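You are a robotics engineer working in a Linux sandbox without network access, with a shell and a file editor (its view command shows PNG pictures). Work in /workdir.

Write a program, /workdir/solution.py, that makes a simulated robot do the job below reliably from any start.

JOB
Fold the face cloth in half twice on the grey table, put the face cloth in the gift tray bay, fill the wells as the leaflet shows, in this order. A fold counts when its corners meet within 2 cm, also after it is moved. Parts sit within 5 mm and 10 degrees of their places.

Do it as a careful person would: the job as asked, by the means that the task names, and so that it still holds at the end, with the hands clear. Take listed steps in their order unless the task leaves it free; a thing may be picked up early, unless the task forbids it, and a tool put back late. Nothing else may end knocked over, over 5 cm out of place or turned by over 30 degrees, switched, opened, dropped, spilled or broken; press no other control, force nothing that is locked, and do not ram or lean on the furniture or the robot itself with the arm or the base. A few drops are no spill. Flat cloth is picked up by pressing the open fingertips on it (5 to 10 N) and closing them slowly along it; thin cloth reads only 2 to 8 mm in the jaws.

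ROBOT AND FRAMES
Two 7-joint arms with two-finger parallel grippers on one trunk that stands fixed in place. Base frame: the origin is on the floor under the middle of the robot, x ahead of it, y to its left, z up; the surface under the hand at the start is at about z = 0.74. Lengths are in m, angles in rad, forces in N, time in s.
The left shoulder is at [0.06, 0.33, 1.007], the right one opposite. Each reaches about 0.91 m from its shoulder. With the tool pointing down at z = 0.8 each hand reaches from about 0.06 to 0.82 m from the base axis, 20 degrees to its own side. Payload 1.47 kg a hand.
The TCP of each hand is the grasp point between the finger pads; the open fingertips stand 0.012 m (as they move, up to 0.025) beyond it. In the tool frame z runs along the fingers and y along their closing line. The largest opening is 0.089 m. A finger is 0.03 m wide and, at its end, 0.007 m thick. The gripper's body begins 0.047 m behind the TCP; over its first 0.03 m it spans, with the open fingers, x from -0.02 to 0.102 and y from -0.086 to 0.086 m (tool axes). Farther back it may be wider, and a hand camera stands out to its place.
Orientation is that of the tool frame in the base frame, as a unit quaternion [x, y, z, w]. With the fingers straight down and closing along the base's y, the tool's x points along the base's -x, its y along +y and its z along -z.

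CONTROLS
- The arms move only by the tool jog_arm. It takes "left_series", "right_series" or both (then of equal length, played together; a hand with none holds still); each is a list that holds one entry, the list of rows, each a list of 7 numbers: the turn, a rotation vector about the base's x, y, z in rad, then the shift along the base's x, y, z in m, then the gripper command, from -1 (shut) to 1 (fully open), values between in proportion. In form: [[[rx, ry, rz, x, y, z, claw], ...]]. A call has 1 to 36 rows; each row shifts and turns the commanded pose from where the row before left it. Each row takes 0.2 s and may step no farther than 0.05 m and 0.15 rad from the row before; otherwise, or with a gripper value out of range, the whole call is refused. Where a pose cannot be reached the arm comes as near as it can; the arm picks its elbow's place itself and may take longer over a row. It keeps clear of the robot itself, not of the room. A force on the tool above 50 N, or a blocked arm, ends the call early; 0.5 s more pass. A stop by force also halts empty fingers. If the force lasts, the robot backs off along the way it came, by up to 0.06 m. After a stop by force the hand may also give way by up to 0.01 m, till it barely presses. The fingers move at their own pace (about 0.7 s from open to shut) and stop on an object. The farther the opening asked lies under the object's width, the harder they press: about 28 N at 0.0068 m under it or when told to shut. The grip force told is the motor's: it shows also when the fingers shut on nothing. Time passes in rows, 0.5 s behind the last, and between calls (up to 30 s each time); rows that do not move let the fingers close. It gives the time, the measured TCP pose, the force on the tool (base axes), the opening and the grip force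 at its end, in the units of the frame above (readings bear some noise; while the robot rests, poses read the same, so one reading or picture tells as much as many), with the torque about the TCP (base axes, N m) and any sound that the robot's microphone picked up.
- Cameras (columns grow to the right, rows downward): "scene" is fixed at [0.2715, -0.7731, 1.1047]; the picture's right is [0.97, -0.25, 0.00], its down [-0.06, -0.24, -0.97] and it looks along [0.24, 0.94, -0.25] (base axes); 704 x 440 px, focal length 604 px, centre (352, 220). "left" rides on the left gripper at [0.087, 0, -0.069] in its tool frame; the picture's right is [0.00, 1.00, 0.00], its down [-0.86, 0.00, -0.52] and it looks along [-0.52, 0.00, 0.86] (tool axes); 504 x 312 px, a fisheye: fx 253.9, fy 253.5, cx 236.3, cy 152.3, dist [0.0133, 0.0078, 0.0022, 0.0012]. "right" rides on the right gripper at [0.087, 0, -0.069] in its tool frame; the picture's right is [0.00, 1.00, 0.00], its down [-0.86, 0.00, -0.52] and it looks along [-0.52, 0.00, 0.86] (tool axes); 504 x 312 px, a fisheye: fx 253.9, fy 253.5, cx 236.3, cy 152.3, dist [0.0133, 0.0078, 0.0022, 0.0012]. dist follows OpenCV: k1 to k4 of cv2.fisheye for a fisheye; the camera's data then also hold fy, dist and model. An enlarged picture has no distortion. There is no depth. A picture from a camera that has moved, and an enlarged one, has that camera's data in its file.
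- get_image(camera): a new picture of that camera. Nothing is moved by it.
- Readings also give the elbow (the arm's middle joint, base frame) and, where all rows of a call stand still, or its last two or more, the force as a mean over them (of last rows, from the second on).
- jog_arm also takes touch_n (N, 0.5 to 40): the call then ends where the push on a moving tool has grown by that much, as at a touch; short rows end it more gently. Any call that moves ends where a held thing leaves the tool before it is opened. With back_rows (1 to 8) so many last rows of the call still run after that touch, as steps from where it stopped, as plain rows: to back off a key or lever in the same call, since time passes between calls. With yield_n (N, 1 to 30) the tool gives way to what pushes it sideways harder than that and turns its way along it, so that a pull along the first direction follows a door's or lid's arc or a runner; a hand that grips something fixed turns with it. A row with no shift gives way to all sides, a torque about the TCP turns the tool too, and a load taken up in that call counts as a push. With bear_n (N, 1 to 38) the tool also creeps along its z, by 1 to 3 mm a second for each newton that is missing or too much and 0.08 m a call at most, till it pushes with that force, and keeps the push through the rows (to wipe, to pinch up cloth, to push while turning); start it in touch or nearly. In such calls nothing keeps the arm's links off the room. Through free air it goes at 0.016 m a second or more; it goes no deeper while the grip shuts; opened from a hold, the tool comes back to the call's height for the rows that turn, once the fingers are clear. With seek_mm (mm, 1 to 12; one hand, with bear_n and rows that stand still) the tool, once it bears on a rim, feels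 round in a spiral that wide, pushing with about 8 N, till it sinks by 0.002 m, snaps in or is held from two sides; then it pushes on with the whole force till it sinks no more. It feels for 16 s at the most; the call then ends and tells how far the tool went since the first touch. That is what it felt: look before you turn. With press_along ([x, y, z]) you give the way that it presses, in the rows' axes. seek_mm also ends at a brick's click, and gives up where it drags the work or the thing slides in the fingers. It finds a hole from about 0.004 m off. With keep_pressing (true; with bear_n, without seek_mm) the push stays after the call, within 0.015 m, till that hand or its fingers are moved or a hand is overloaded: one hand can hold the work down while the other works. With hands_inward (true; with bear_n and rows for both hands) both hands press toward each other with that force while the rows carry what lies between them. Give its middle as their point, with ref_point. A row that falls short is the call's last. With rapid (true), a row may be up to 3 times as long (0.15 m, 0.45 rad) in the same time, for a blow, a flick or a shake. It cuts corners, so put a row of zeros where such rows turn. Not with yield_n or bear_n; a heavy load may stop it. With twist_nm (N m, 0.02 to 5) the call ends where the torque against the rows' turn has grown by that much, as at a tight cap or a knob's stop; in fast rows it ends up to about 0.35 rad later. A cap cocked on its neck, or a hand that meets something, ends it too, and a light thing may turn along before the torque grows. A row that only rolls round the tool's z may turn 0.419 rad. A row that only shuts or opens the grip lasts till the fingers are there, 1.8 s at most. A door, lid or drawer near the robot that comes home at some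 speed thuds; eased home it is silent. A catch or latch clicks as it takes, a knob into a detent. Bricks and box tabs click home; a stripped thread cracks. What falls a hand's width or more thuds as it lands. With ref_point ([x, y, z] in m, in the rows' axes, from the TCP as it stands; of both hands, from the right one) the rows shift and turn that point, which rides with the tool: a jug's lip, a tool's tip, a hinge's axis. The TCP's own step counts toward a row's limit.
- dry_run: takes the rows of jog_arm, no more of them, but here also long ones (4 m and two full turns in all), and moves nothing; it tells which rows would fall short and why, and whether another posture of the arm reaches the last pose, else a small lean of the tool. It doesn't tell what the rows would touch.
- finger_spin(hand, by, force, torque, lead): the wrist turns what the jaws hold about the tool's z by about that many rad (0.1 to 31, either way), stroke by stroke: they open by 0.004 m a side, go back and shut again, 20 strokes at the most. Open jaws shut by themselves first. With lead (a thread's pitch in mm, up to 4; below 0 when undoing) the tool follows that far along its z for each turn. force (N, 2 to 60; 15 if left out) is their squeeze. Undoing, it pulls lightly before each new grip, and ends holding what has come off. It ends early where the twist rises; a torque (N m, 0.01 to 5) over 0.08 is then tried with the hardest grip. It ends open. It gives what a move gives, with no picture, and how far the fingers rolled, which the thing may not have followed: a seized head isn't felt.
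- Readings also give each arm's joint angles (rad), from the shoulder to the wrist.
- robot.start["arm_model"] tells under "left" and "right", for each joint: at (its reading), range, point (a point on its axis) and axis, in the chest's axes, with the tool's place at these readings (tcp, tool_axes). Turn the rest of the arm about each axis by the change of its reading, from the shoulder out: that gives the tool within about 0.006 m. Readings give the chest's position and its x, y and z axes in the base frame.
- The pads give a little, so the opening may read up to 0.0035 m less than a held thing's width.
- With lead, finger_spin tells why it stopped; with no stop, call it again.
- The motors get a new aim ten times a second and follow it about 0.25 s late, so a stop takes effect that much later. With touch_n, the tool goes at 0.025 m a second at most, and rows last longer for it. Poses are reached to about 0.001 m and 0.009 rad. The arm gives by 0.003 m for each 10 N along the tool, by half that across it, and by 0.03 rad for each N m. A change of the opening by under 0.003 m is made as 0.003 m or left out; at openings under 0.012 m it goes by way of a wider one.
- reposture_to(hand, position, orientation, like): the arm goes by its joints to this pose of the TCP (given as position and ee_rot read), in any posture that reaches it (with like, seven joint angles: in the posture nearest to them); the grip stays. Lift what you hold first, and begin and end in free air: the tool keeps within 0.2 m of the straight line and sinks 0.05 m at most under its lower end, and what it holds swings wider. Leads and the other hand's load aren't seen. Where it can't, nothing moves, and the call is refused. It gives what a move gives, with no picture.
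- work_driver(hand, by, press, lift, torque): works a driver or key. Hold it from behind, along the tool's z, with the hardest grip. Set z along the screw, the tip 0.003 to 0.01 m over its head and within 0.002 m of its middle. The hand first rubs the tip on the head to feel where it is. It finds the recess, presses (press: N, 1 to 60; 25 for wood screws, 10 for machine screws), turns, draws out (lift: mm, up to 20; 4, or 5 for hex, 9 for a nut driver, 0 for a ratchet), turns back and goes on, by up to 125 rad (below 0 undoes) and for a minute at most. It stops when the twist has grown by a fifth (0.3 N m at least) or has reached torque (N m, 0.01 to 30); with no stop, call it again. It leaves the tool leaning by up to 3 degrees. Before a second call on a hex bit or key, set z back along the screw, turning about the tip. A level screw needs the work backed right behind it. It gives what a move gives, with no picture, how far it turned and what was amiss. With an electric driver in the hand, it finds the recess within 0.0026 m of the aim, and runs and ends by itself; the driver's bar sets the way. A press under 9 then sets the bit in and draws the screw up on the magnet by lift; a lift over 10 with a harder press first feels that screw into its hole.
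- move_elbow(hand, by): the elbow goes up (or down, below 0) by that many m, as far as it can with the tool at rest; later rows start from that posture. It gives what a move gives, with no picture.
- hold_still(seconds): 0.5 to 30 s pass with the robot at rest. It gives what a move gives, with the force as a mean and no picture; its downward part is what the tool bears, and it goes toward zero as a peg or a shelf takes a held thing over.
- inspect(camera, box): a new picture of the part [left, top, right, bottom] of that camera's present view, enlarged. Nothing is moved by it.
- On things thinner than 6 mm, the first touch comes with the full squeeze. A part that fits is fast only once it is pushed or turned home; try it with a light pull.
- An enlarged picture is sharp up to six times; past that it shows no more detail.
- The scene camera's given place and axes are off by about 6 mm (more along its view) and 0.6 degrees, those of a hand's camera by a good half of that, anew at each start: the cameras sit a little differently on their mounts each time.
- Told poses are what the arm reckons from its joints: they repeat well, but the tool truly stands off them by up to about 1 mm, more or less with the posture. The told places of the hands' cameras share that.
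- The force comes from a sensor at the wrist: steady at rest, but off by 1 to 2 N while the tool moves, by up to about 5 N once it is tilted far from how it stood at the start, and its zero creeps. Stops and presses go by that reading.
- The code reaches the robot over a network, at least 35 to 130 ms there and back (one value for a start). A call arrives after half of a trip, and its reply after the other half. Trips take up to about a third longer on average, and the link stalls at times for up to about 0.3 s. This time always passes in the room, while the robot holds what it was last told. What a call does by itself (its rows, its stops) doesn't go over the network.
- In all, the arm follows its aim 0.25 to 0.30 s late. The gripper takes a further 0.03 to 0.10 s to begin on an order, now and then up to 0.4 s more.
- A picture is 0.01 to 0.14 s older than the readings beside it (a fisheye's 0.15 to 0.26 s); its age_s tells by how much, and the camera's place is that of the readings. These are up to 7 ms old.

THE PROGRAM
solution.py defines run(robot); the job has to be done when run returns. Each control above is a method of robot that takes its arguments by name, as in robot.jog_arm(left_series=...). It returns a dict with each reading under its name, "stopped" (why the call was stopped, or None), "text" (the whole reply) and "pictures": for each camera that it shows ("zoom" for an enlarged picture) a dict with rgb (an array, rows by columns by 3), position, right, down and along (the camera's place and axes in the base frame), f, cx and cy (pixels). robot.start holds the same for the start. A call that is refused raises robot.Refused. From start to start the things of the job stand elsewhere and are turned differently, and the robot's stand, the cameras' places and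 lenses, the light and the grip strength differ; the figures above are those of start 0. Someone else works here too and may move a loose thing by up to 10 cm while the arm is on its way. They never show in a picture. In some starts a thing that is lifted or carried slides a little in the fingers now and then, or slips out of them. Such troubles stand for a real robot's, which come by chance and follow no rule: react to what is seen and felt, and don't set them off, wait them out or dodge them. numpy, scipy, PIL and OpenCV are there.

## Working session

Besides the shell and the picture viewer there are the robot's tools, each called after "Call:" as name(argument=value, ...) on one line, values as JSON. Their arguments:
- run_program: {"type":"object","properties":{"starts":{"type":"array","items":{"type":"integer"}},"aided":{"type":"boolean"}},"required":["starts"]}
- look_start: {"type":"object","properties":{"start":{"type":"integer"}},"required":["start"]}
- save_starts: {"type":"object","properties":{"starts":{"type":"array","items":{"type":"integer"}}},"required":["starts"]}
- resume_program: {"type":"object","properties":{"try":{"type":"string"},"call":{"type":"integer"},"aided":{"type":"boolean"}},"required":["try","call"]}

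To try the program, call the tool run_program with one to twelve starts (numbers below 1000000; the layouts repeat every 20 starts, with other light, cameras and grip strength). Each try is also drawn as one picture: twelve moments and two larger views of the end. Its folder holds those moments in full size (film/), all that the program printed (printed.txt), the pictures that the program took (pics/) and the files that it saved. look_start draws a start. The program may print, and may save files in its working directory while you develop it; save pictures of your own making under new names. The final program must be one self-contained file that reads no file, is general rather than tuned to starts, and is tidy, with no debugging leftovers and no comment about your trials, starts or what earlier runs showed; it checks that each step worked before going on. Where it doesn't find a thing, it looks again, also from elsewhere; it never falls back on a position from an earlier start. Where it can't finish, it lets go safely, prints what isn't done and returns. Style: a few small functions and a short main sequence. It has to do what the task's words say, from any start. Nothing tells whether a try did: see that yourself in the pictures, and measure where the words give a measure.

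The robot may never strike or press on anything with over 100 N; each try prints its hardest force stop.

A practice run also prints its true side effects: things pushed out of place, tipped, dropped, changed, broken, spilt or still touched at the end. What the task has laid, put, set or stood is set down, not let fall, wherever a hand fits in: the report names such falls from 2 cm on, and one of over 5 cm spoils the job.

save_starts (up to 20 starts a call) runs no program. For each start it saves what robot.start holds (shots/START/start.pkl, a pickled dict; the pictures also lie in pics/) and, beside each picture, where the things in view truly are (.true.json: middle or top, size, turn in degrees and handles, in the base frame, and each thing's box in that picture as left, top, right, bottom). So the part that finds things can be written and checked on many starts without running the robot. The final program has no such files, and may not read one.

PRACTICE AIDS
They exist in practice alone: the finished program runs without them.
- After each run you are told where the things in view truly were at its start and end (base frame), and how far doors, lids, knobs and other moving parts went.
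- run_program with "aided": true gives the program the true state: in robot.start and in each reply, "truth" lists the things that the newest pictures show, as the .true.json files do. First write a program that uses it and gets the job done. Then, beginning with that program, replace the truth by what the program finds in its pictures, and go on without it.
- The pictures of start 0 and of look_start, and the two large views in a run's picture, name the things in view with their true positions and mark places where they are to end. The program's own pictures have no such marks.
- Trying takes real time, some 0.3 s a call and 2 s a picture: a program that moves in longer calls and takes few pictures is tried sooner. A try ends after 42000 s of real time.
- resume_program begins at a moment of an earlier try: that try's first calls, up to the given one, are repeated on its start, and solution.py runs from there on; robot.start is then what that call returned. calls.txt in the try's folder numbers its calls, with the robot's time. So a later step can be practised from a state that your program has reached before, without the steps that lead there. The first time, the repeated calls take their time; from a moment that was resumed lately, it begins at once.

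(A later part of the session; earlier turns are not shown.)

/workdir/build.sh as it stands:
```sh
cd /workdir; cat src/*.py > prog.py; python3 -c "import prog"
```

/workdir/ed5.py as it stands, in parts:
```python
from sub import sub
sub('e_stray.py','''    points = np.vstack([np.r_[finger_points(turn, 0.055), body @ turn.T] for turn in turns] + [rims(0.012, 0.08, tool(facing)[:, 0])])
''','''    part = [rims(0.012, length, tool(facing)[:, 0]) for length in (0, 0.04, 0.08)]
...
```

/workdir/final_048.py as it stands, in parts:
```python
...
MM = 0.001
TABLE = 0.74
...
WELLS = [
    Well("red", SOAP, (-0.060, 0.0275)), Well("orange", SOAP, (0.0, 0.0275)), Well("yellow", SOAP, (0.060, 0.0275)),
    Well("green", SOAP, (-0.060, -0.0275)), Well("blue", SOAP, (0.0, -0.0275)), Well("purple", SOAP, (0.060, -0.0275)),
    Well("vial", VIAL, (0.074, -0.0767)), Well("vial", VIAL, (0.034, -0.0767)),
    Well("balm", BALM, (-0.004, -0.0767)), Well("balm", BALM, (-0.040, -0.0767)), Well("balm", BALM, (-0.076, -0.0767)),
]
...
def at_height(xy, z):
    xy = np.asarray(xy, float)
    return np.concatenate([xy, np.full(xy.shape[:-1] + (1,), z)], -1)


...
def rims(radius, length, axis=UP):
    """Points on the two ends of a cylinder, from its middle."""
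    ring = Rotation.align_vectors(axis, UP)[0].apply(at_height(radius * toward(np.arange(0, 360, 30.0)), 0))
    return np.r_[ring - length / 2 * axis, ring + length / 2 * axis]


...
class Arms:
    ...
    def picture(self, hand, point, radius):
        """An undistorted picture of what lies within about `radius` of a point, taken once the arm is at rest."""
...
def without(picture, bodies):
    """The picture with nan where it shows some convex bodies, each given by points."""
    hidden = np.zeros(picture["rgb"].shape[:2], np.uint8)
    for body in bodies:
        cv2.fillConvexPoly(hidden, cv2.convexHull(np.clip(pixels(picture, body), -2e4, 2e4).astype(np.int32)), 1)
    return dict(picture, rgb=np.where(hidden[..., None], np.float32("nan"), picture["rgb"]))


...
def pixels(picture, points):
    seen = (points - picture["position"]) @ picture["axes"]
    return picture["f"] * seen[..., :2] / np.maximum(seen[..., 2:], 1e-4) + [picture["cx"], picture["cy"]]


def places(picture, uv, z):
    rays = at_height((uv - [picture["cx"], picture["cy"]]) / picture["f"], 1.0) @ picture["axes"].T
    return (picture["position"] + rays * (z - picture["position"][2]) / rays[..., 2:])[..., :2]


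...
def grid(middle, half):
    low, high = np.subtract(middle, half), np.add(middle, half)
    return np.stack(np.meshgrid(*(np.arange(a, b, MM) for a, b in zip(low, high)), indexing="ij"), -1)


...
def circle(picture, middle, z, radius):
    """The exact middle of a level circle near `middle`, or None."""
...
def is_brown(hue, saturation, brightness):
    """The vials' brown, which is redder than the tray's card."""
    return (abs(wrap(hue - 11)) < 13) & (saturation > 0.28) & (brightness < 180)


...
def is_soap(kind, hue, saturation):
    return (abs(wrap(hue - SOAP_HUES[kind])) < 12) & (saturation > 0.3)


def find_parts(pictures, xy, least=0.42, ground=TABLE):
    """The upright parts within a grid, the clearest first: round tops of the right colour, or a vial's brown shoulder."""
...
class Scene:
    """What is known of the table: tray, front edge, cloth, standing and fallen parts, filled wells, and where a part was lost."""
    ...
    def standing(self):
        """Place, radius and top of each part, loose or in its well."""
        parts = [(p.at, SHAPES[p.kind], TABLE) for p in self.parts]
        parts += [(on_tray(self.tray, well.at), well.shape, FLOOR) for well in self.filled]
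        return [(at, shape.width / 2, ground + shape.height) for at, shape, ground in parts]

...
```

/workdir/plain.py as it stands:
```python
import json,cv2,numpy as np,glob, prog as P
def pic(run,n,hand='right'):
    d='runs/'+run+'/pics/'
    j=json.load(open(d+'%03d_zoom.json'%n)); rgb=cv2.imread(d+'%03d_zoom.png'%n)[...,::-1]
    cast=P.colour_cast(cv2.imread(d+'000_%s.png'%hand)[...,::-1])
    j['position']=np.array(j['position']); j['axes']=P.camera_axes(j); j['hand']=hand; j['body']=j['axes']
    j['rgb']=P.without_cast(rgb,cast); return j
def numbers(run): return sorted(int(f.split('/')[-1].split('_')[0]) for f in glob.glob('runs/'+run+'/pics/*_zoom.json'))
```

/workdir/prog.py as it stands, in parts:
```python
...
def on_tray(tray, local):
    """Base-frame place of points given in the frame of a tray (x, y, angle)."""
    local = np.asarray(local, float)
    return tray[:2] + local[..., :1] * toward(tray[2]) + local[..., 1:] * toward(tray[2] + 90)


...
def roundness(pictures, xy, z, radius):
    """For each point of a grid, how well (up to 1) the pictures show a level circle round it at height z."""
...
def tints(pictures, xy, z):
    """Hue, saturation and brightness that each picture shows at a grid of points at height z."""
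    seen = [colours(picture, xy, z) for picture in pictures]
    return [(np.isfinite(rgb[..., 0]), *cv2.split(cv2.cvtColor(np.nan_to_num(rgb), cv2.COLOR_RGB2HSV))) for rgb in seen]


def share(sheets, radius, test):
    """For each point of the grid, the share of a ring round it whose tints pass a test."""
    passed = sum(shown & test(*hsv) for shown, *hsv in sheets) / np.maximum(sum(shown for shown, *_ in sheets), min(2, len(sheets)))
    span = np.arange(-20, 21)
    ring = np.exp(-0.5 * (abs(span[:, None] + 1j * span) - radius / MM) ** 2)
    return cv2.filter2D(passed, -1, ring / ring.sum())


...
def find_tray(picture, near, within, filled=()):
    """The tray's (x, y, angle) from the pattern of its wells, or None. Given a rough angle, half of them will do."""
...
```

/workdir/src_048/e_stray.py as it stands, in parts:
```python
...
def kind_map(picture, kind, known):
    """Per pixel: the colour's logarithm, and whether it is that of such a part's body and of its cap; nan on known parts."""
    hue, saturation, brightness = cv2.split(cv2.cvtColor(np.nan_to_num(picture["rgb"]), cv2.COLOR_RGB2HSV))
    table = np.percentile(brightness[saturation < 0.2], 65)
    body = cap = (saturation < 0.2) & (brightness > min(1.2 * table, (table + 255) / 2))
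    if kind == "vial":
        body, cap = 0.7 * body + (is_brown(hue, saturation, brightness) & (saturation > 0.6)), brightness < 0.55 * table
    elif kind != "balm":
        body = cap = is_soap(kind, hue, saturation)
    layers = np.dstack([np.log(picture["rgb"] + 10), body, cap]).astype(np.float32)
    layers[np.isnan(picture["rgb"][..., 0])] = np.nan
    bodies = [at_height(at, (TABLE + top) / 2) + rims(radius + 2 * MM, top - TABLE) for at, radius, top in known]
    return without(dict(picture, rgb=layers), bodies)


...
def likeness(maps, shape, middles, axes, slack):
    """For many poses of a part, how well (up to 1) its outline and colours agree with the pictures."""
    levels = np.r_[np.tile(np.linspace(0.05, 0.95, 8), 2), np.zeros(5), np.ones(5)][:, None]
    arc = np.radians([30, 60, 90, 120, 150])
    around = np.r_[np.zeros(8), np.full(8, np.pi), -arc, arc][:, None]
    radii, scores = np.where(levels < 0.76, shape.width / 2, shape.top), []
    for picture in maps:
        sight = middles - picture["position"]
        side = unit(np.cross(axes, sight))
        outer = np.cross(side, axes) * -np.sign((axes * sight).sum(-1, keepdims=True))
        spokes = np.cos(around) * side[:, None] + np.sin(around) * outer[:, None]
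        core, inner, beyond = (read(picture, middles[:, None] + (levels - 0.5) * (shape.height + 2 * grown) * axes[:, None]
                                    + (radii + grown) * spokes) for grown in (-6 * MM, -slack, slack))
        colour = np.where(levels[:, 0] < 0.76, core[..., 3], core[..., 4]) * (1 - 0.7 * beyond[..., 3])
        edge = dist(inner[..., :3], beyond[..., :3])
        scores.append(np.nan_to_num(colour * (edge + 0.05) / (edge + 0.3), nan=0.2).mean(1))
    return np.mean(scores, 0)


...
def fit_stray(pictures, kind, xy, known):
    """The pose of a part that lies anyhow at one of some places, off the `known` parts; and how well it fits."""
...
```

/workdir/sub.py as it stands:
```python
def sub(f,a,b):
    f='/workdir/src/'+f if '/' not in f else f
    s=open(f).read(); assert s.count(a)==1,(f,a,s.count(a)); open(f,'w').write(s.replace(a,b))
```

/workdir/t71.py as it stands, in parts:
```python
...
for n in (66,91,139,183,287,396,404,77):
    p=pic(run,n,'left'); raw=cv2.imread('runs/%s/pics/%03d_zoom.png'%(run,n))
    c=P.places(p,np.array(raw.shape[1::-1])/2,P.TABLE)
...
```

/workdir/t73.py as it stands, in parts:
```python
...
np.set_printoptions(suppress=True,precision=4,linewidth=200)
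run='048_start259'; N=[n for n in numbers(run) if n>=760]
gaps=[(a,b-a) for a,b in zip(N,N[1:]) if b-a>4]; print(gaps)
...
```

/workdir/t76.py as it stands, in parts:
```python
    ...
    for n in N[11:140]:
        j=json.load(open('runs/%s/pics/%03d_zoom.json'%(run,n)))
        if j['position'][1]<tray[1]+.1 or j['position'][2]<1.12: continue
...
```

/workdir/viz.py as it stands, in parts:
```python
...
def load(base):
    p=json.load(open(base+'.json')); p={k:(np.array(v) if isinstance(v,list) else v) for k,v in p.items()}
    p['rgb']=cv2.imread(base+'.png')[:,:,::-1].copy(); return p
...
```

View /workdir/v/b.png

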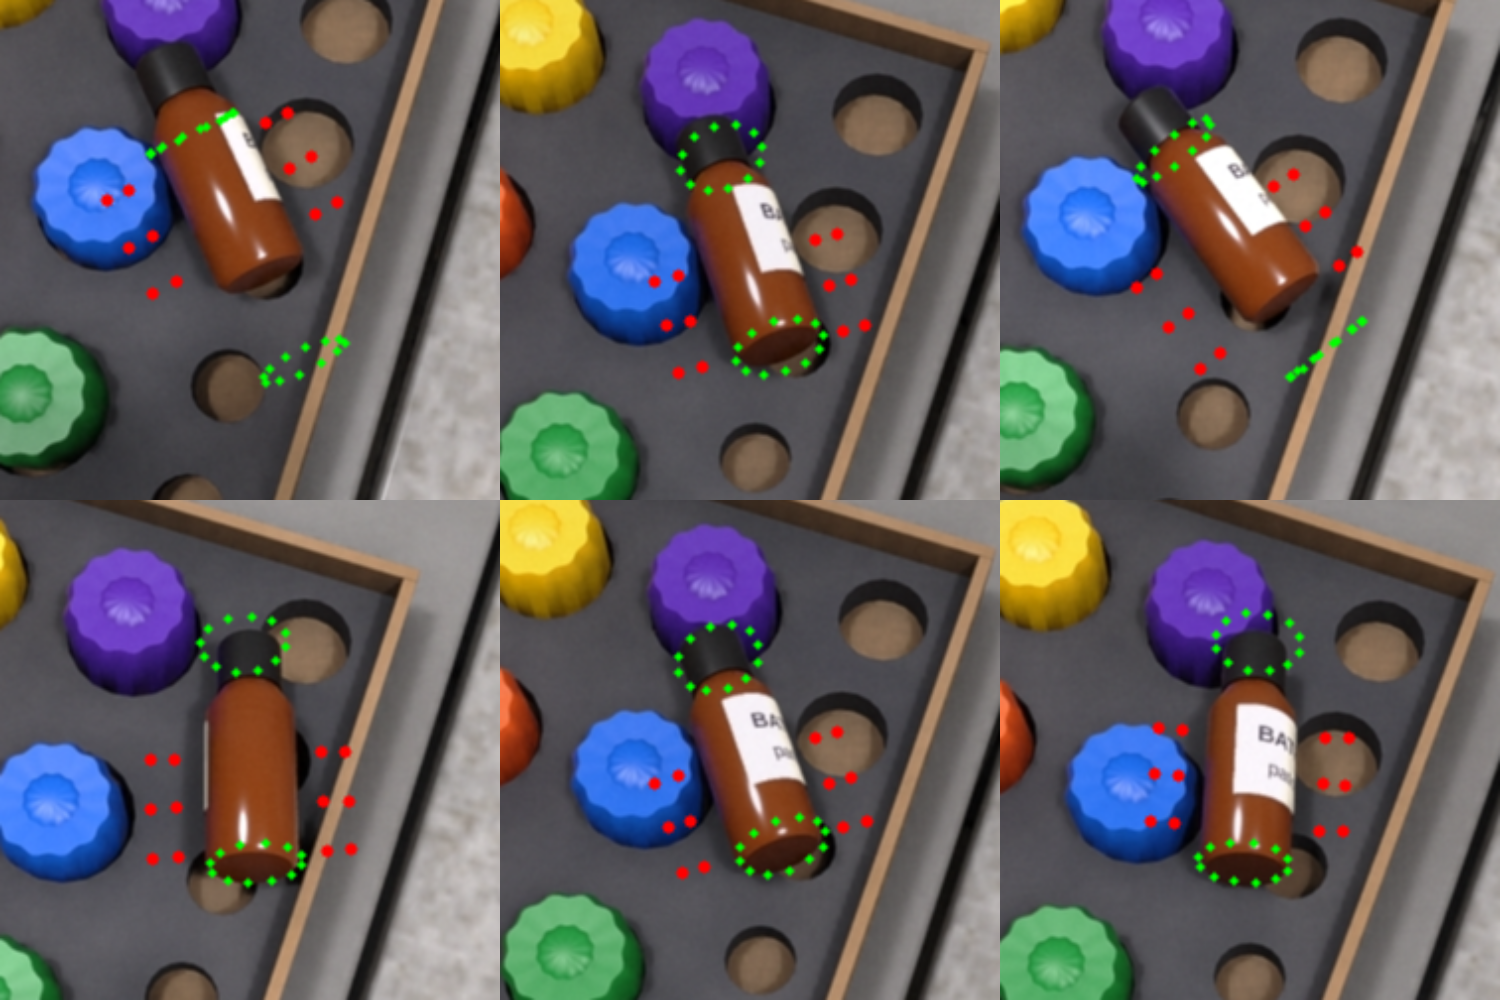

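```bash
cd /workdir; python - <<'E'
from sub import sub
sub('e_stray.py','''    """Per pixel: the colour's logarithm, and whether it is that of such a part's body and of its cap; nan on known parts."""
    hue, saturation, brightness = cv2.split(cv2.cvtColor(np.nan_to_num(picture["rgb"]), cv2.COLOR_RGB2HSV))
    table = np.percentile(brightness[saturation < 0.2], 65)
    body = cap = (saturation < 0.2) & (brightness > min(1.2 * table, (table + 255) / 2))
    if kind == "vial":
        body, cap = 0.7 * body + (is_brown(hue, saturation, brightness) & (saturation > 0.6)), brightness < 0.55 * table
    elif kind != "balm":
        body = cap = is_soap(kind, hue, saturation)
    layers = np.dstack([np.log(picture["rgb"] + 10), body, cap]).astype(np.float32)
    layers[np.isnan(picture["rgb"][..., 0])] = np.nan
    bodies = [at_height(at, (TABLE + top) / 2) + rims(radius + 2 * MM, top - TABLE) for at, radius, top in known]
    return without(dict(picture, rgb=layers), bodies)
''','''    """Per pixel: the colour's logarithm, and whether it is that of such a part's body (nan on known parts) and of its cap."""
    hue, saturation, brightness = cv2.split(cv2.cvtColor(np.nan_to_num(picture["rgb"]), cv2.COLOR_RGB2HSV))
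    table = np.percentile(brightness[saturation < 0.2], 65)
    body = (saturation < 0.2) & (brightness > min(1.2 * table, (table + 255) / 2))
    if kind == "vial":
        body = 0.7 * body + (is_brown(hue, saturation, brightness) & (saturation > 0.6))
    elif kind != "balm":
        body = is_soap(kind, hue, saturation)
    others = [at_height(at, (TABLE + top) / 2) + rims(radius + 2 * MM, top - TABLE) for at, radius, top in known]
    body = without(dict(picture, rgb=body[..., None]), others)["rgb"]
    cap = np.clip(2 - 3 * brightness / table, 0, 1) * (saturation < 0.4) if kind == "vial" else body
    layers = np.dstack([np.log(picture["rgb"] + 10), body, cap]).astype(np.float32)
    layers[np.isnan(picture["rgb"][..., 0])] = np.nan
    return dict(picture, rgb=layers)
''')
sub('e_stray.py','* (1 - 0.7 * beyond[..., 3])','* (1 - 0.7 * np.nan_to_num(beyond[..., 3]))')
E
sh build.sh; cat > t79.py <<'E'
from plain import *
import final_048 as Q,sys
np.set_printoptions(suppress=True,precision=3,linewidth=200)
run='048_start259'; N=numbers(run)
sc=P.Scene.__new__(P.Scene); sc.filled=P.WELLS[:6]; sc.fallen=[]; sc.parts=[]; sc.cloth=np.zeros((1,2))
sc.tray=np.array([.6255,-.0625,1.]); tiles=[]
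J={n:json.load(open('runs/%s/pics/%03d_zoom.json'%(run,n))) for n in N}
trip=[(a,b,c) for a,b,c in zip(N,N[1:],N[2:]) if 290<a<700 and all(abs(np.degrees(np.arccos(-J[n]['along'][2]))-25)<7 and J[n]['position'][2]<1.04 for n in (a,b,c)) and c-a<9]
out=[];last=0
for t in trip:
    if t[0]>last: out.append(t); last=t[2]
print(len(out))
for ns in out[:24]:
    ps=[pic(run,n) for n in ns]; spot=np.mean([P.places(p,np.array(p['rgb'].shape[1::-1])/2,P.FOAM) for p in ps],0)
    xy=P.grid(spot,0.1)[::3,::3].reshape(-1,2)
    raw=cv2.imread('runs/%s/pics/%03d_zoom.png'%(run,ns[1])); txt=[]
    for M,col in ((Q,(0,0,255)),(P,(0,255,0))):
        st,score=M.fit_stray(ps,'vial',xy,sc.standing())
        if st is None: txt.append('none'); continue
        txt.append('%s %s %.2f'%(st.middle,st.axis,score))
        for q in P.pixels(ps[1],st.middle+P.rims(0.0125,0.068,st.axis)[:12]).astype(int): cv2.circle(raw,tuple(q),2,col,-1)
        cv2.circle(raw,tuple(P.pixels(ps[1],st.middle+.034*st.axis).astype(int)),6,col,2)
    print(ns,' | '.join(txt),[(g,p.at) for g in (P.TABLE,P.FOAM) for p in P.find_parts(ps,P.grid(spot,.11),ground=g) if p.kind=='vial'])
    c=P.pixels(ps[1],st.middle if st else P.at_height(spot,P.FOAM)).astype(int); r=int(raw.shape[0]*.25)
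    t=cv2.resize(cv2.getRectSubPix(raw,(2*r,2*r),(float(c[0]),float(c[1]))),(320,320)); cv2.putText(t,'%d %.2f'%(ns[0],score),(3,18),0,0.6,(0,255,255),2); tiles.append(t)
while len(tiles)%6: tiles.append(tiles[0]*0)
cv2.imwrite('v/b.png',np.vstack([np.hstack(tiles[i:i+6]) for i in range(0,len(tiles),6)]))
E
python t79.py
```

```text
0Traceback (most recent call last):
  File "/workdir/t79.py", line 27, in <module>
    cv2.imwrite('v/b.png',np.vstack([np.hstack(tiles[i:i+6]) for i in range(0,len(tiles),6)]))
                          ~~~~~~~~~^^^^^^^^^^^^^^^^^^^^^^^^^^^^^^^^^^^^^^^^^^^^^^^^^^^^^^^^^^
    return _nx.concatenate(arrs, 0, dtype=dtype, casting=casting)
           ~~~~~~~~~~~~~~~^^^^^^^^^^^^^^^^^^^^^^^^^^^^^^^^^^^^^^^
ValueError: need at least one array to concatenate
```

View /workdir/v/b.png

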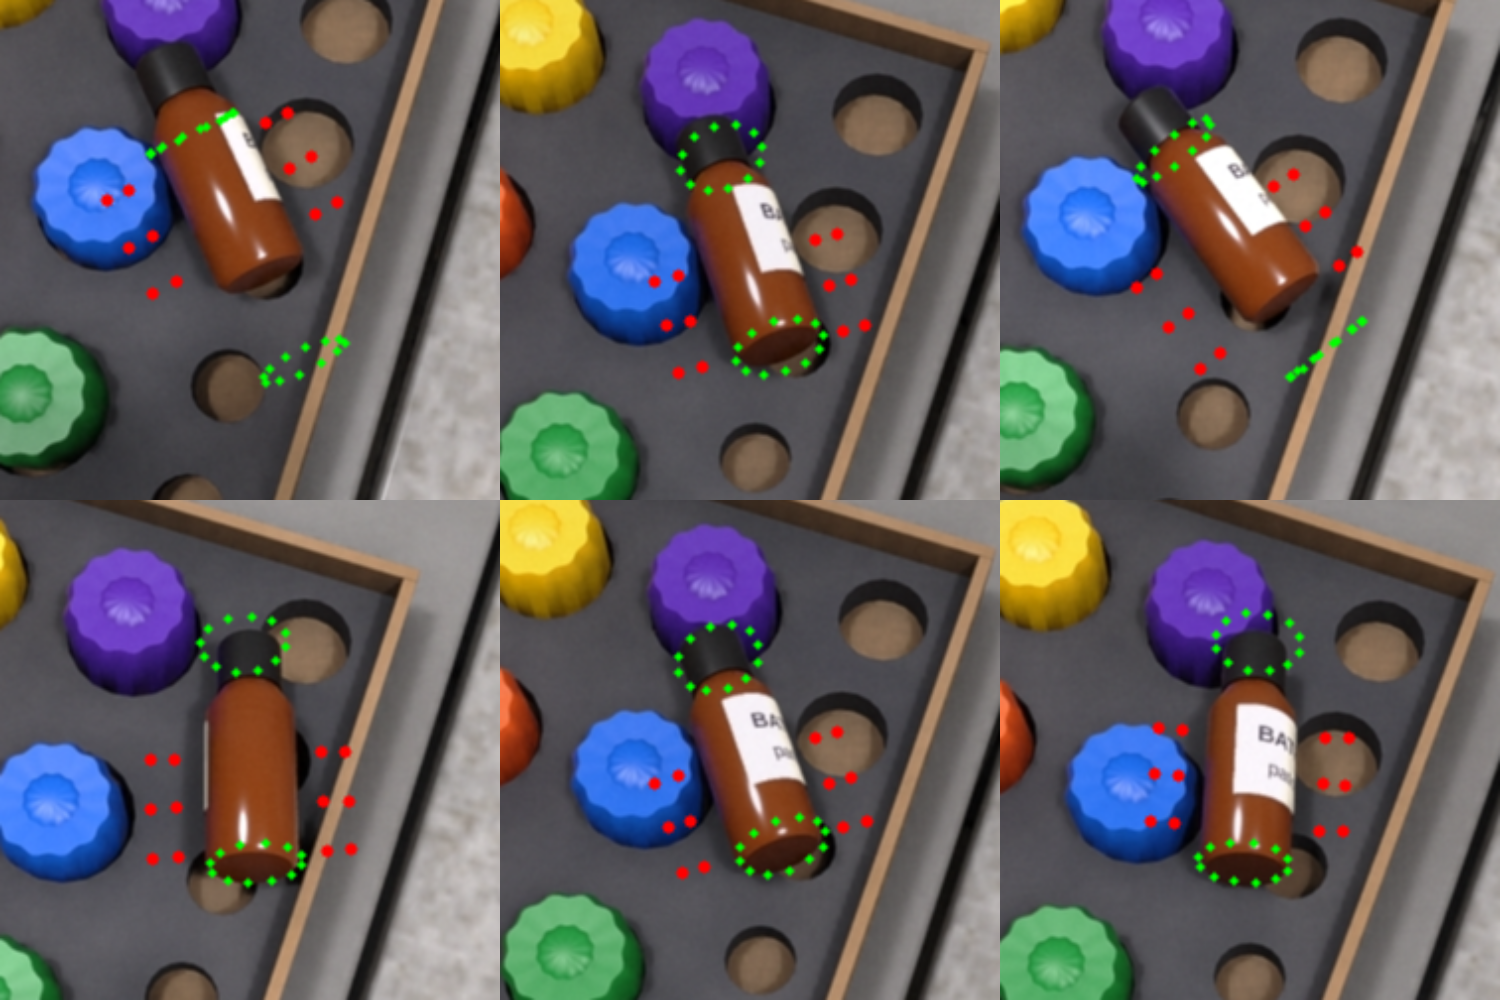

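```bash
cd /workdir; python - <<'E'
from plain import *
run='048_start259'
for n in (316,319,322,495,498,501):
    j=json.load(open('runs/%s/pics/%03d_zoom.json'%(run,n))); print(n,j['position'],np.degrees(np.arccos(-j['along'][2])))
E
sed -i "s/abs(np.degrees(np.arccos(-J\[n\]\['along'\]\[2\]))-25)<7 and J\[n\]\['position'\]\[2\]<1.04/0.98<J[n]['position'][2]<1.04/" t79.py; python t79.py
```

```text
316 [0.7453, -0.2345, 1.0074] 24.383859250002384
319 [0.5604, -0.1725, 1.0114] 9.969516817206364
322 [0.6777, -0.017, 1.0086] 24.258653703767134
495 [0.6005, -0.1249, 1.0069] 24.18883205237219
498 [0.4502, -0.2477, 1.0124] 9.701179612514393
501 [0.3795, -0.0664, 1.0079] 23.65185817544953
26
(297, 300, 303) [ 0.641 -0.12   0.764] [ 0.75   0.659 -0.055] 0.54 | [ 0.644 -0.118  0.763] [ 0.747  0.646 -0.159] 0.62 [(0.74, array([ 0.619, -0.131]))]
(316, 319, 322) [ 0.622 -0.137  0.77 ] [-0.611 -0.727 -0.313] 0.50 | [ 0.644 -0.118  0.763] [ 0.792  0.599 -0.115] 0.60 [(0.74, array([ 0.623, -0.136]))]
(331, 334, 337) [ 0.642 -0.119  0.761] [ 0.826  0.541 -0.159] 0.49 | [ 0.644 -0.116  0.764] [ 0.796  0.605 -0.005] 0.59 [(0.74, array([ 0.617, -0.134]))]
(346, 349, 352) [ 0.63  -0.125  0.764] [-0.837 -0.493  0.238] 0.46 | [ 0.645 -0.114  0.765] [ 0.821  0.571 -0.01 ] 0.59 [(0.74, array([ 0.616, -0.131]))]
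(360, 363, 366) [ 0.633 -0.131  0.767] [-0.806 -0.525  0.273] 0.55 | [ 0.648 -0.119  0.765] [ 0.812  0.584 -0.01 ] 0.61 [(0.74, array([ 0.646, -0.118])), (0.74, array([ 0.629, -0.132]))]
(375, 378, 381) [ 0.63  -0.133  0.767] [-0.558 -0.824 -0.098] 0.53 | [ 0.642 -0.118  0.763] [ 0.544  0.827 -0.145] 0.55 [(0.74, array([ 0.625, -0.133]))]
(390, 393, 396) [ 0.637 -0.14   0.768] [-0.829 -0.542 -0.139] 0.60 | [ 0.651 -0.129  0.771] [0.806 0.562 0.188] 0.62 [(0.74, array([ 0.654, -0.127]))]
(404, 407, 410) [ 0.657 -0.135  0.766] [ 0.94   0.316 -0.126] 0.68 | [ 0.657 -0.135  0.766] [ 0.935  0.341 -0.103] 0.65 [(0.74, array([ 0.661, -0.126]))]
(419, 422, 425) [ 0.634 -0.137  0.769] [-0.865 -0.501 -0.022] 0.57 | [ 0.651 -0.128  0.766] [ 0.875  0.47  -0.113] 0.64 [(0.74, array([ 0.628, -0.14 ])), (0.74, array([ 0.654, -0.125]))]
(460, 463, 466) [ 0.637 -0.141  0.765] [-0.845 -0.532 -0.058] 0.63 | [ 0.652 -0.132  0.767] [ 0.873  0.474 -0.117] 0.63 [(0.74, array([ 0.719, -0.138])), (0.74, array([ 0.654, -0.12 ])), (0.74, array([ 0.681, -0.138])), (0.74, array([ 0.632, -0.137])), (0.756, array([ 0.705, -0.139]))]
(478, 482, 485) [ 0.715 -0.14   0.776] [ 0.87  -0.024  0.492] 0.66 | [ 0.651 -0.132  0.765] [ 0.833  0.535 -0.139] 0.66 [(0.74, array([ 0.718, -0.139])), (0.74, array([ 0.694, -0.142])), (0.74, array([ 0.633, -0.145]))]
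(495, 498, 501) [ 0.47  -0.137  0.753] [ 0.999 -0.016 -0.028] 0.66 | [ 0.47  -0.136  0.753] [ 1.    -0.025 -0.012] 0.63 [(0.74, array([ 0.46 , -0.137]))]
(507, 511, 514) [ 0.627 -0.134  0.772] [-0.797 -0.574  0.191] 0.54 | [ 0.643 -0.123  0.764] [ 0.804  0.579 -0.132] 0.62 [(0.74, array([ 0.629, -0.135]))]
(517, 520, 523) [ 0.644 -0.123  0.764] [0.847 0.532 0.02 ] 0.54 | [ 0.644 -0.123  0.765] [0.847 0.532 0.018] 0.59 [(0.74, array([ 0.616, -0.138]))]
(531, 534, 537) [ 0.633 -0.134  0.766] [-0.793 -0.555  0.252] 0.53 | [ 0.648 -0.121  0.764] [ 0.797  0.603 -0.016] 0.58 [(0.74, array([ 0.619, -0.138]))]
(546, 549, 552) [ 0.64  -0.119  0.76 ] [ 0.807  0.565 -0.172] 0.50 | [ 0.64  -0.116  0.765] [ 0.805  0.591 -0.057] 0.59 [(0.74, array([ 0.613, -0.135]))]
(560, 563, 566) [ 0.642 -0.117  0.765] [ 0.841  0.524 -0.137] 0.48 | [ 0.643 -0.115  0.765] [ 0.836  0.546 -0.047] 0.59 [(0.74, array([ 0.615, -0.131]))]
(575, 578, 581) [ 0.626 -0.123  0.767] [-0.883 -0.397  0.249] 0.47 | [ 0.643 -0.115  0.765] [0.894 0.447 0.01 ] 0.58 [(0.74, array([ 0.613, -0.129]))]
(589, 592, 595) [ 0.641 -0.114  0.765] [ 0.943  0.331 -0.039] 0.47 | [ 0.642 -0.114  0.766] [ 0.938  0.344 -0.036] 0.60 [(0.74, array([ 0.611, -0.126]))]
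(604, 607, 610) [ 0.643 -0.114  0.766] [ 0.952  0.305 -0.006] 0.46 | [ 0.643 -0.114  0.765] [ 0.949  0.314 -0.024] 0.59 [(0.74, array([ 0.611, -0.126]))]
(618, 621, 624) [ 0.64  -0.111  0.766] [0.946 0.323 0.014] 0.45 | [ 0.641 -0.111  0.765] [0.944 0.331 0.009] 0.54 [(0.74, array([ 0.61 , -0.122]))]
(633, 636, 639) [ 0.469 -0.136  0.753] [ 1.    -0.     0.008] 0.62 | [ 0.47  -0.136  0.753] [ 1.    -0.007  0.007] 0.61 [(0.74, array([ 0.457, -0.129]))]
(654, 657, 660) [ 0.64  -0.109  0.766] [ 0.957  0.287 -0.031] 0.45 | [ 0.64  -0.109  0.765] [ 0.942  0.334 -0.029] 0.54 [(0.74, array([ 0.609, -0.119]))]
(673, 676, 679) [ 0.622 -0.116  0.771] [-0.915 -0.372  0.156] 0.41 | [ 0.64  -0.108  0.764] [ 0.93   0.347 -0.121] 0.54 [(0.74, array([ 0.622, -0.122]))]
```

View /workdir/v/b.png

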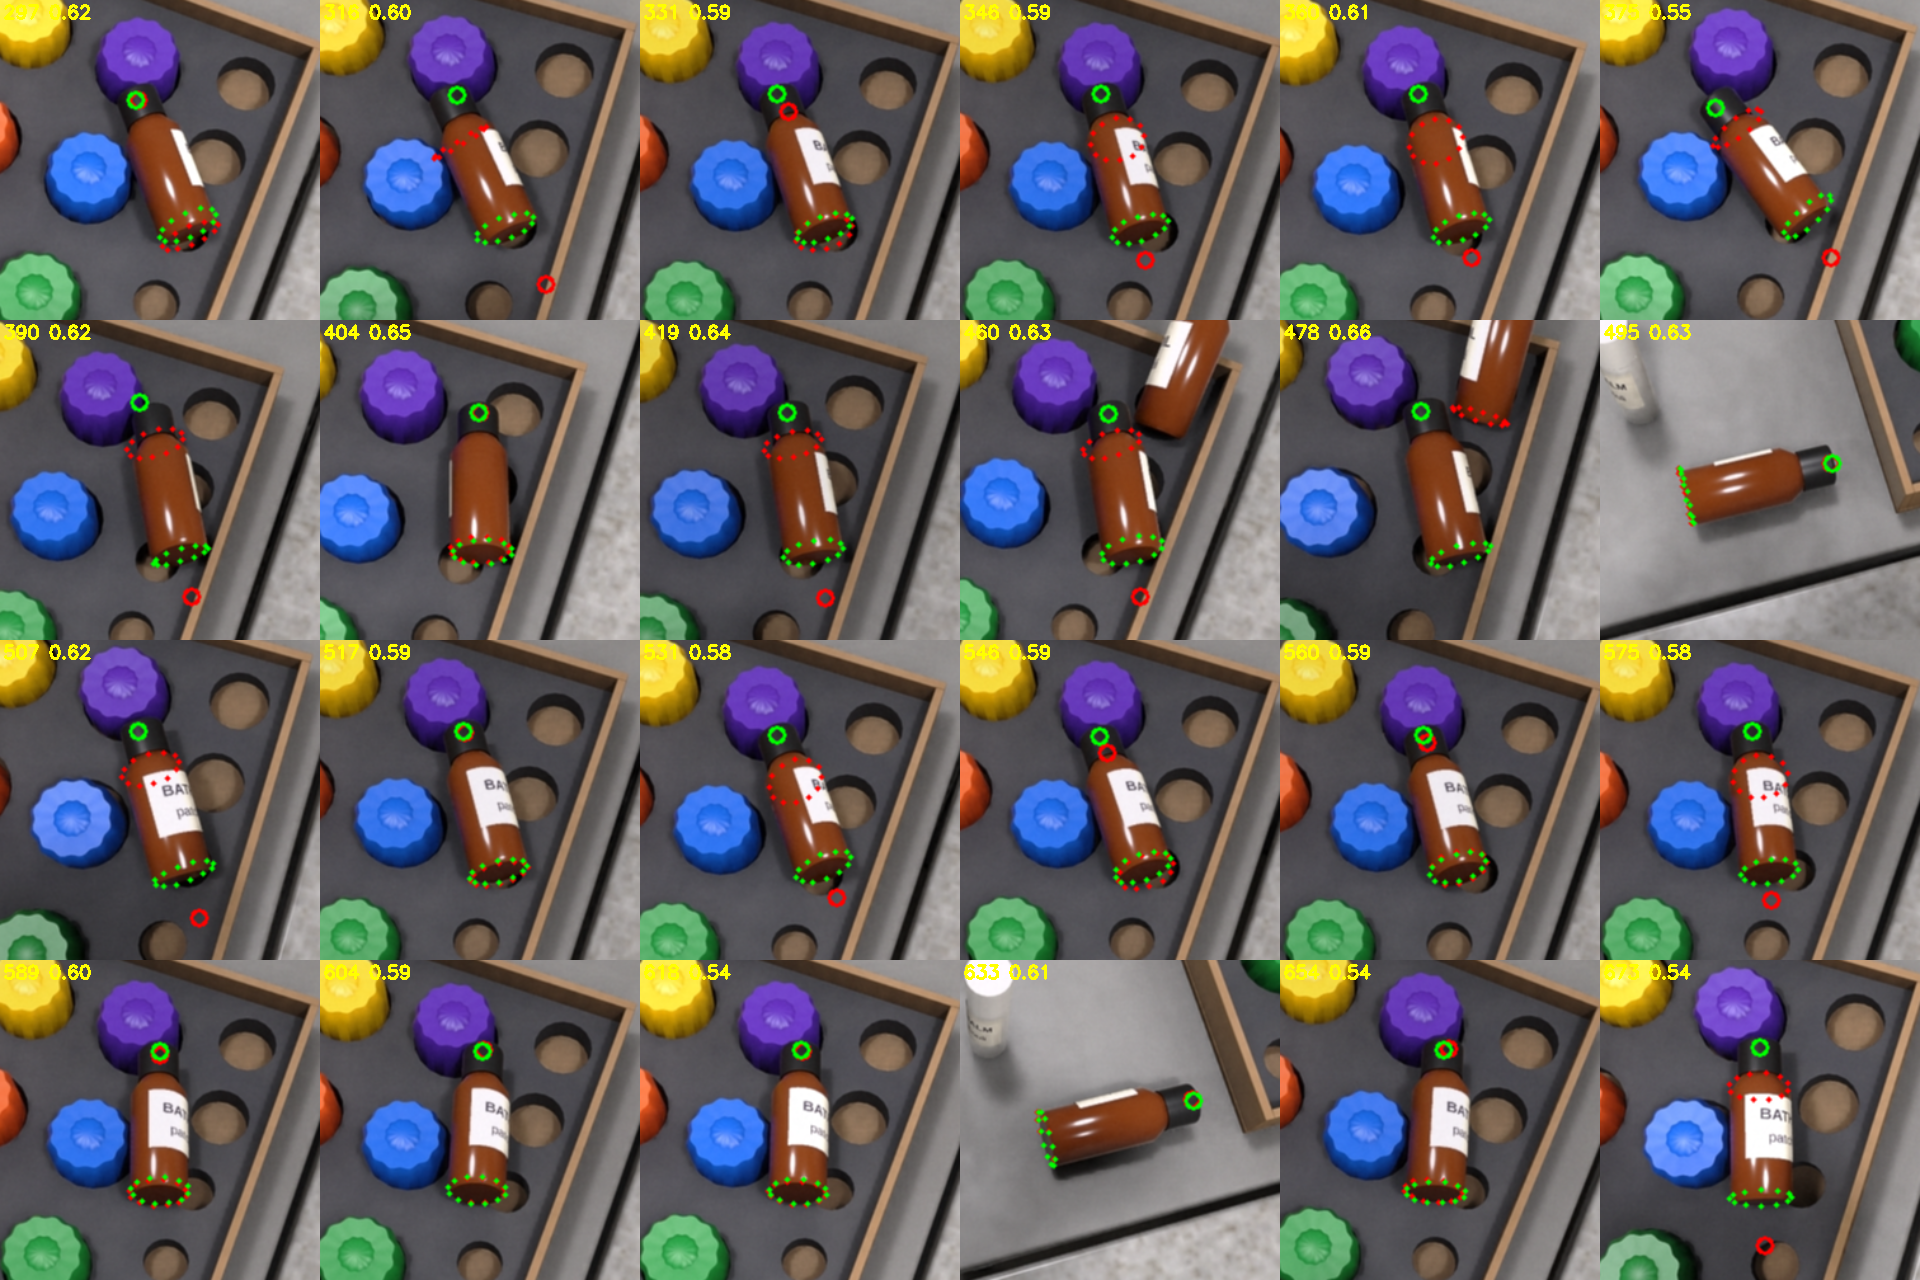

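```bash
cd /workdir; cat > t80.py <<'E'
from plain import *
import pickle
np.set_printoptions(suppress=True,precision=2,linewidth=200)
def feats(ps,at,ground):
    xy=P.grid(at,0.03); c=(slice(27,34),slice(27,34))
    top=P.roundness(ps,xy,ground+.068,.0085)[c].max(); sh=P.roundness(ps,xy,ground+.046,.0125)[c].max()
    tops=P.tints(ps,xy,ground+.066)
    d=[P.share(tops,.005,lambda h,s,v:(v<t)&((s<.35)|(v<50)))[30,30] for t in (70,100,130)]
    s=P.tints(ps,xy,ground+.044); on,be=(P.share(s,r,P.is_brown)[30,30] for r in(.0105,.018)); g=P.share(tops,.005,lambda h,s,v:(s<.25)|(v<50))[30,30]
    return np.array([(1.5*on-be)*g,top,sh,*d])
def tag(run,ns,ps,mid,half,ground=P.TABLE,least=.3):
    for p in P.find_parts(ps,P.grid(mid,half),least,ground):
        if p.kind=='vial': print(run[-3:],ns,(p.at*1000).round(),feats(ps,p.at,ground))
for run in sorted(glob.glob('runs/048*')):
    run=run[5:]; N=numbers(run); tray=P.find_tray(pic(run,N[0]),np.array([.62,-.1]),.22)
    tag(run,'overview',[pic(run,n) for n in N[1:4]],tray[:2]+[-.13,.17],(.2,.38),least=.42)
    if run[-3:] not in('258','259'): tag(run,'wells',[pic(run,n) for n in N[-3:]],P.on_tray(tray,(0,-.03)),.13,P.FLOOR)
run='048_start259'
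for ns in ((297,300,303),(316,319,322),(360,363,366),(404,407,410),(460,463,466),(495,498,501),(633,636,639),(604,607,610)):
    ps=[pic(run,n) for n in ns]; spot=np.mean([P.places(p,np.array(p['rgb'].shape[1::-1])/2,P.FOAM) for p in ps],0); tag(run,ns,ps,spot,.11)
N=numbers(run); J={n:json.load(open('runs/%s/pics/%03d_zoom.json'%(run,n))) for n in N}
for t in [(a,b,c) for a,b,c in zip(N,N[1:],N[2:]) if 290<a<1500 and all(J[n]['position'][2]>1.1 and J[n]['position'][0]<.6 for n in (a,b,c))][:8]:
    tag(run,('ov',)+t,[pic(run,n) for n in t],np.array([.5,.1]),(.2,.38),least=.42)
E
python t80.py
```

```text
252 overview [ 442. -232.] [0.5  0.35 0.4  0.43 0.69 0.99]
252 overview [364. -12.] [0.45 0.28 0.36 0.03 0.35 0.75]
252 wells [ 694. -233.] [0.73 0.31 0.19 0.56 0.62 0.78]
252 wells [ 652. -233.] [0.7  0.24 0.21 0.49 0.69 0.8 ]
253 overview [ 491. -104.] [0.86 0.53 0.5  0.39 0.65 0.89]
253 overview [417.  53.] [0.79 0.68 0.61 0.   0.23 0.67]
253 wells [ 701. -185.] [0.94 0.64 0.35 0.62 0.67 0.8 ]
253 wells [ 660. -183.] [0.8  0.57 0.24 0.45 0.58 0.74]
255 overview [ 371. -135.] [0.63 0.3  0.31 0.23 0.58 0.82]
255 overview [418.  60.] [0.59 0.42 0.46 0.13 0.22 0.65]
255 wells [ 703. -183.] [0.88 0.62 0.31 0.62 0.69 0.85]
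255 wells [ 664. -183.] [0.84 0.56 0.3  0.51 0.67 0.79]
256 overview [301. 178.] [0.69 0.27 0.35 0.08 0.19 0.6 ]
256 overview [440. -56.] [0.49 0.36 0.35 0.35 0.47 0.77]
256 wells [ 653. -132.] [0.94 0.69 0.4  0.53 0.64 0.77]
256 wells [ 614. -131.] [0.91 0.58 0.37 0.48 0.64 0.79]
257 overview [359. 209.] [0.8  0.63 0.55 0.01 0.23 0.44]
257 overview [460.  -4.] [0.58 0.47 0.53 0.01 0.18 0.55]
257 wells [ 702. -181.] [0.96 0.64 0.37 0.53 0.64 0.76]
257 wells [ 660. -180.] [0.83 0.55 0.26 0.38 0.58 0.68]
258 overview [375.  -2.] [0.72 0.52 0.44 0.   0.17 0.53]
258 overview [406. 123.] [0.61 0.57 0.54 0.03 0.06 0.28]
259 overview [379. 120.] [0.79 0.55 0.53 0.04 0.33 0.62]
259 overview [ 367. -105.] [0.79 0.58 0.46 0.01 0.2  0.57]
260 overview [ 367. -132.] [0.78 0.54 0.47 0.06 0.38 0.87]
260 overview [431. 183.] [0.61 0.73 0.54 0.   0.21 0.4 ]
260 wells [ 702. -133.] [0.97 0.64 0.4  0.59 0.71 0.85]
260 wells [ 662. -133.] [0.86 0.57 0.3  0.46 0.62 0.82]
261 overview [ 469. -242.] [0.77 0.58 0.41 0.01 0.22 0.67]
261 overview [ 565. -220.] [0.68 0.64 0.58 0.38 0.55 0.95]
261 wells [ 798. -231.] [0.68 0.28 0.19 0.51 0.67 0.78]
261 wells [ 757. -231.] [0.61 0.23 0.22 0.39 0.55 0.71]
264 overview [ 323. -309.] [0.84 0.41 0.3  0.23 0.56 0.86]
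264 overview [396. -73.] [0.53 0.43 0.51 0.09 0.52 0.8 ]
264 wells [ 649. -281.] [0.86 0.59 0.26 0.57 0.69 0.85]
264 wells [ 611. -282.] [0.85 0.57 0.29 0.45 0.58 0.68]
270 overview [403. -54.] [0.68 0.47 0.56 0.16 0.57 0.72]
270 overview [437. 101.] [0.58 0.45 0.37 0.37 0.62 0.82]
270 wells [ 649. -235.] [0.81 0.4  0.23 0.67 0.76 0.9 ]
270 wells [ 606. -233.] [0.74 0.36 0.18 0.55 0.76 0.87]
274 overview [ 406. -264.] [0.8  0.51 0.45 0.25 0.57 0.94]
274 overview [365. -35.] [0.76 0.6  0.54 0.04 0.33 0.56]
274 wells [ 699. -282.] [0.89 0.64 0.29 0.63 0.67 0.81]
274 wells [ 658. -283.] [0.89 0.59 0.3  0.49 0.62 0.68]
259 (297, 300, 303) [ 619. -131.] [0.43 0.01 0.1  0.08 0.42 0.46]
259 (316, 319, 322) [ 623. -136.] [0.54 0.08 0.11 0.51 0.56 0.6 ]
259 (360, 363, 366) [ 646. -118.] [0.47 0.11 0.11 0.47 0.63 0.64]
259 (360, 363, 366) [ 629. -132.] [ 0.43 -0.    0.06  0.5   0.54  0.55]
259 (404, 407, 410) [ 661. -126.] [0.49 0.06 0.08 0.79 0.85 0.85]
259 (404, 407, 410) [ 637. -141.] [0.41 0.07 0.1  0.45 0.47 0.52]
259 (460, 463, 466) [ 719. -138.] [0.67 0.16 0.21 0.17 0.22 0.31]
259 (460, 463, 466) [ 654. -120.] [0.54 0.12 0.08 0.84 0.87 0.87]
259 (460, 463, 466) [ 681. -138.] [0.53 0.12 0.11 0.32 0.34 0.37]
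259 (460, 463, 466) [ 632. -137.] [0.5  0.08 0.1  0.36 0.39 0.4 ]
259 (495, 498, 501) [ 460. -137.] [0.47 0.1  0.11 0.   0.   0.  ]
259 (633, 636, 639) [ 457. -129.] [0.49 0.1  0.12 0.   0.   0.02]
259 (604, 607, 610) [ 611. -126.] [0.47 0.13 0.12 0.53 0.56 0.56]
259 ('ov', 307, 310, 313) [379. 119.] [0.75 0.6  0.51 0.12 0.51 0.78]
259 ('ov', 307, 310, 313) [ 621. -122.] [0.44 0.1  0.15 0.39 0.5  0.5 ]
259 ('ov', 469, 472, 475) [ 627. -138.] [0.51 0.03 0.28 0.22 0.35 0.47]
259 ('ov', 663, 666, 669) [ 611. -114.] [0.5  0.09 0.19 0.46 0.58 0.58]
259 ('ov', 663, 666, 669) [ 469. -118.] [0.42 0.03 0.09 0.08 0.12 0.31]
259 ('ov', 957, 960, 963) [648. -96.] [0.67 0.03 0.06 0.36 0.83 0.84]
259 ('ov', 957, 960, 963) [ 629. -119.] [0.55 0.11 0.11 0.18 0.24 0.24]
259 ('ov', 957, 960, 963) [ 438. -123.] [0.42 0.16 0.09 0.   0.   0.  ]
259 ('ov', 1108, 1112, 1115) [ 655. -101.] [ 0.62 -0.    0.2   0.56  0.74  0.78]
259 ('ov', 1108, 1112, 1115) [ 633. -122.] [0.51 0.12 0.07 0.19 0.19 0.55]
259 ('ov', 1250, 1253, 1256) [ 658. -117.] [0.59 0.11 0.27 0.01 0.23 0.24]
259 ('ov', 1250, 1253, 1256) [ 440. -125.] [0.42 0.22 0.06 0.   0.   0.02]
259 ('ov', 1391, 1394, 1397) [665. -95.] [0.7  0.16 0.31 0.5  0.5  0.5 ]
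259 ('ov', 1391, 1394, 1397) [ 440. -125.] [0.42 0.19 0.08 0.   0.   0.49]
```

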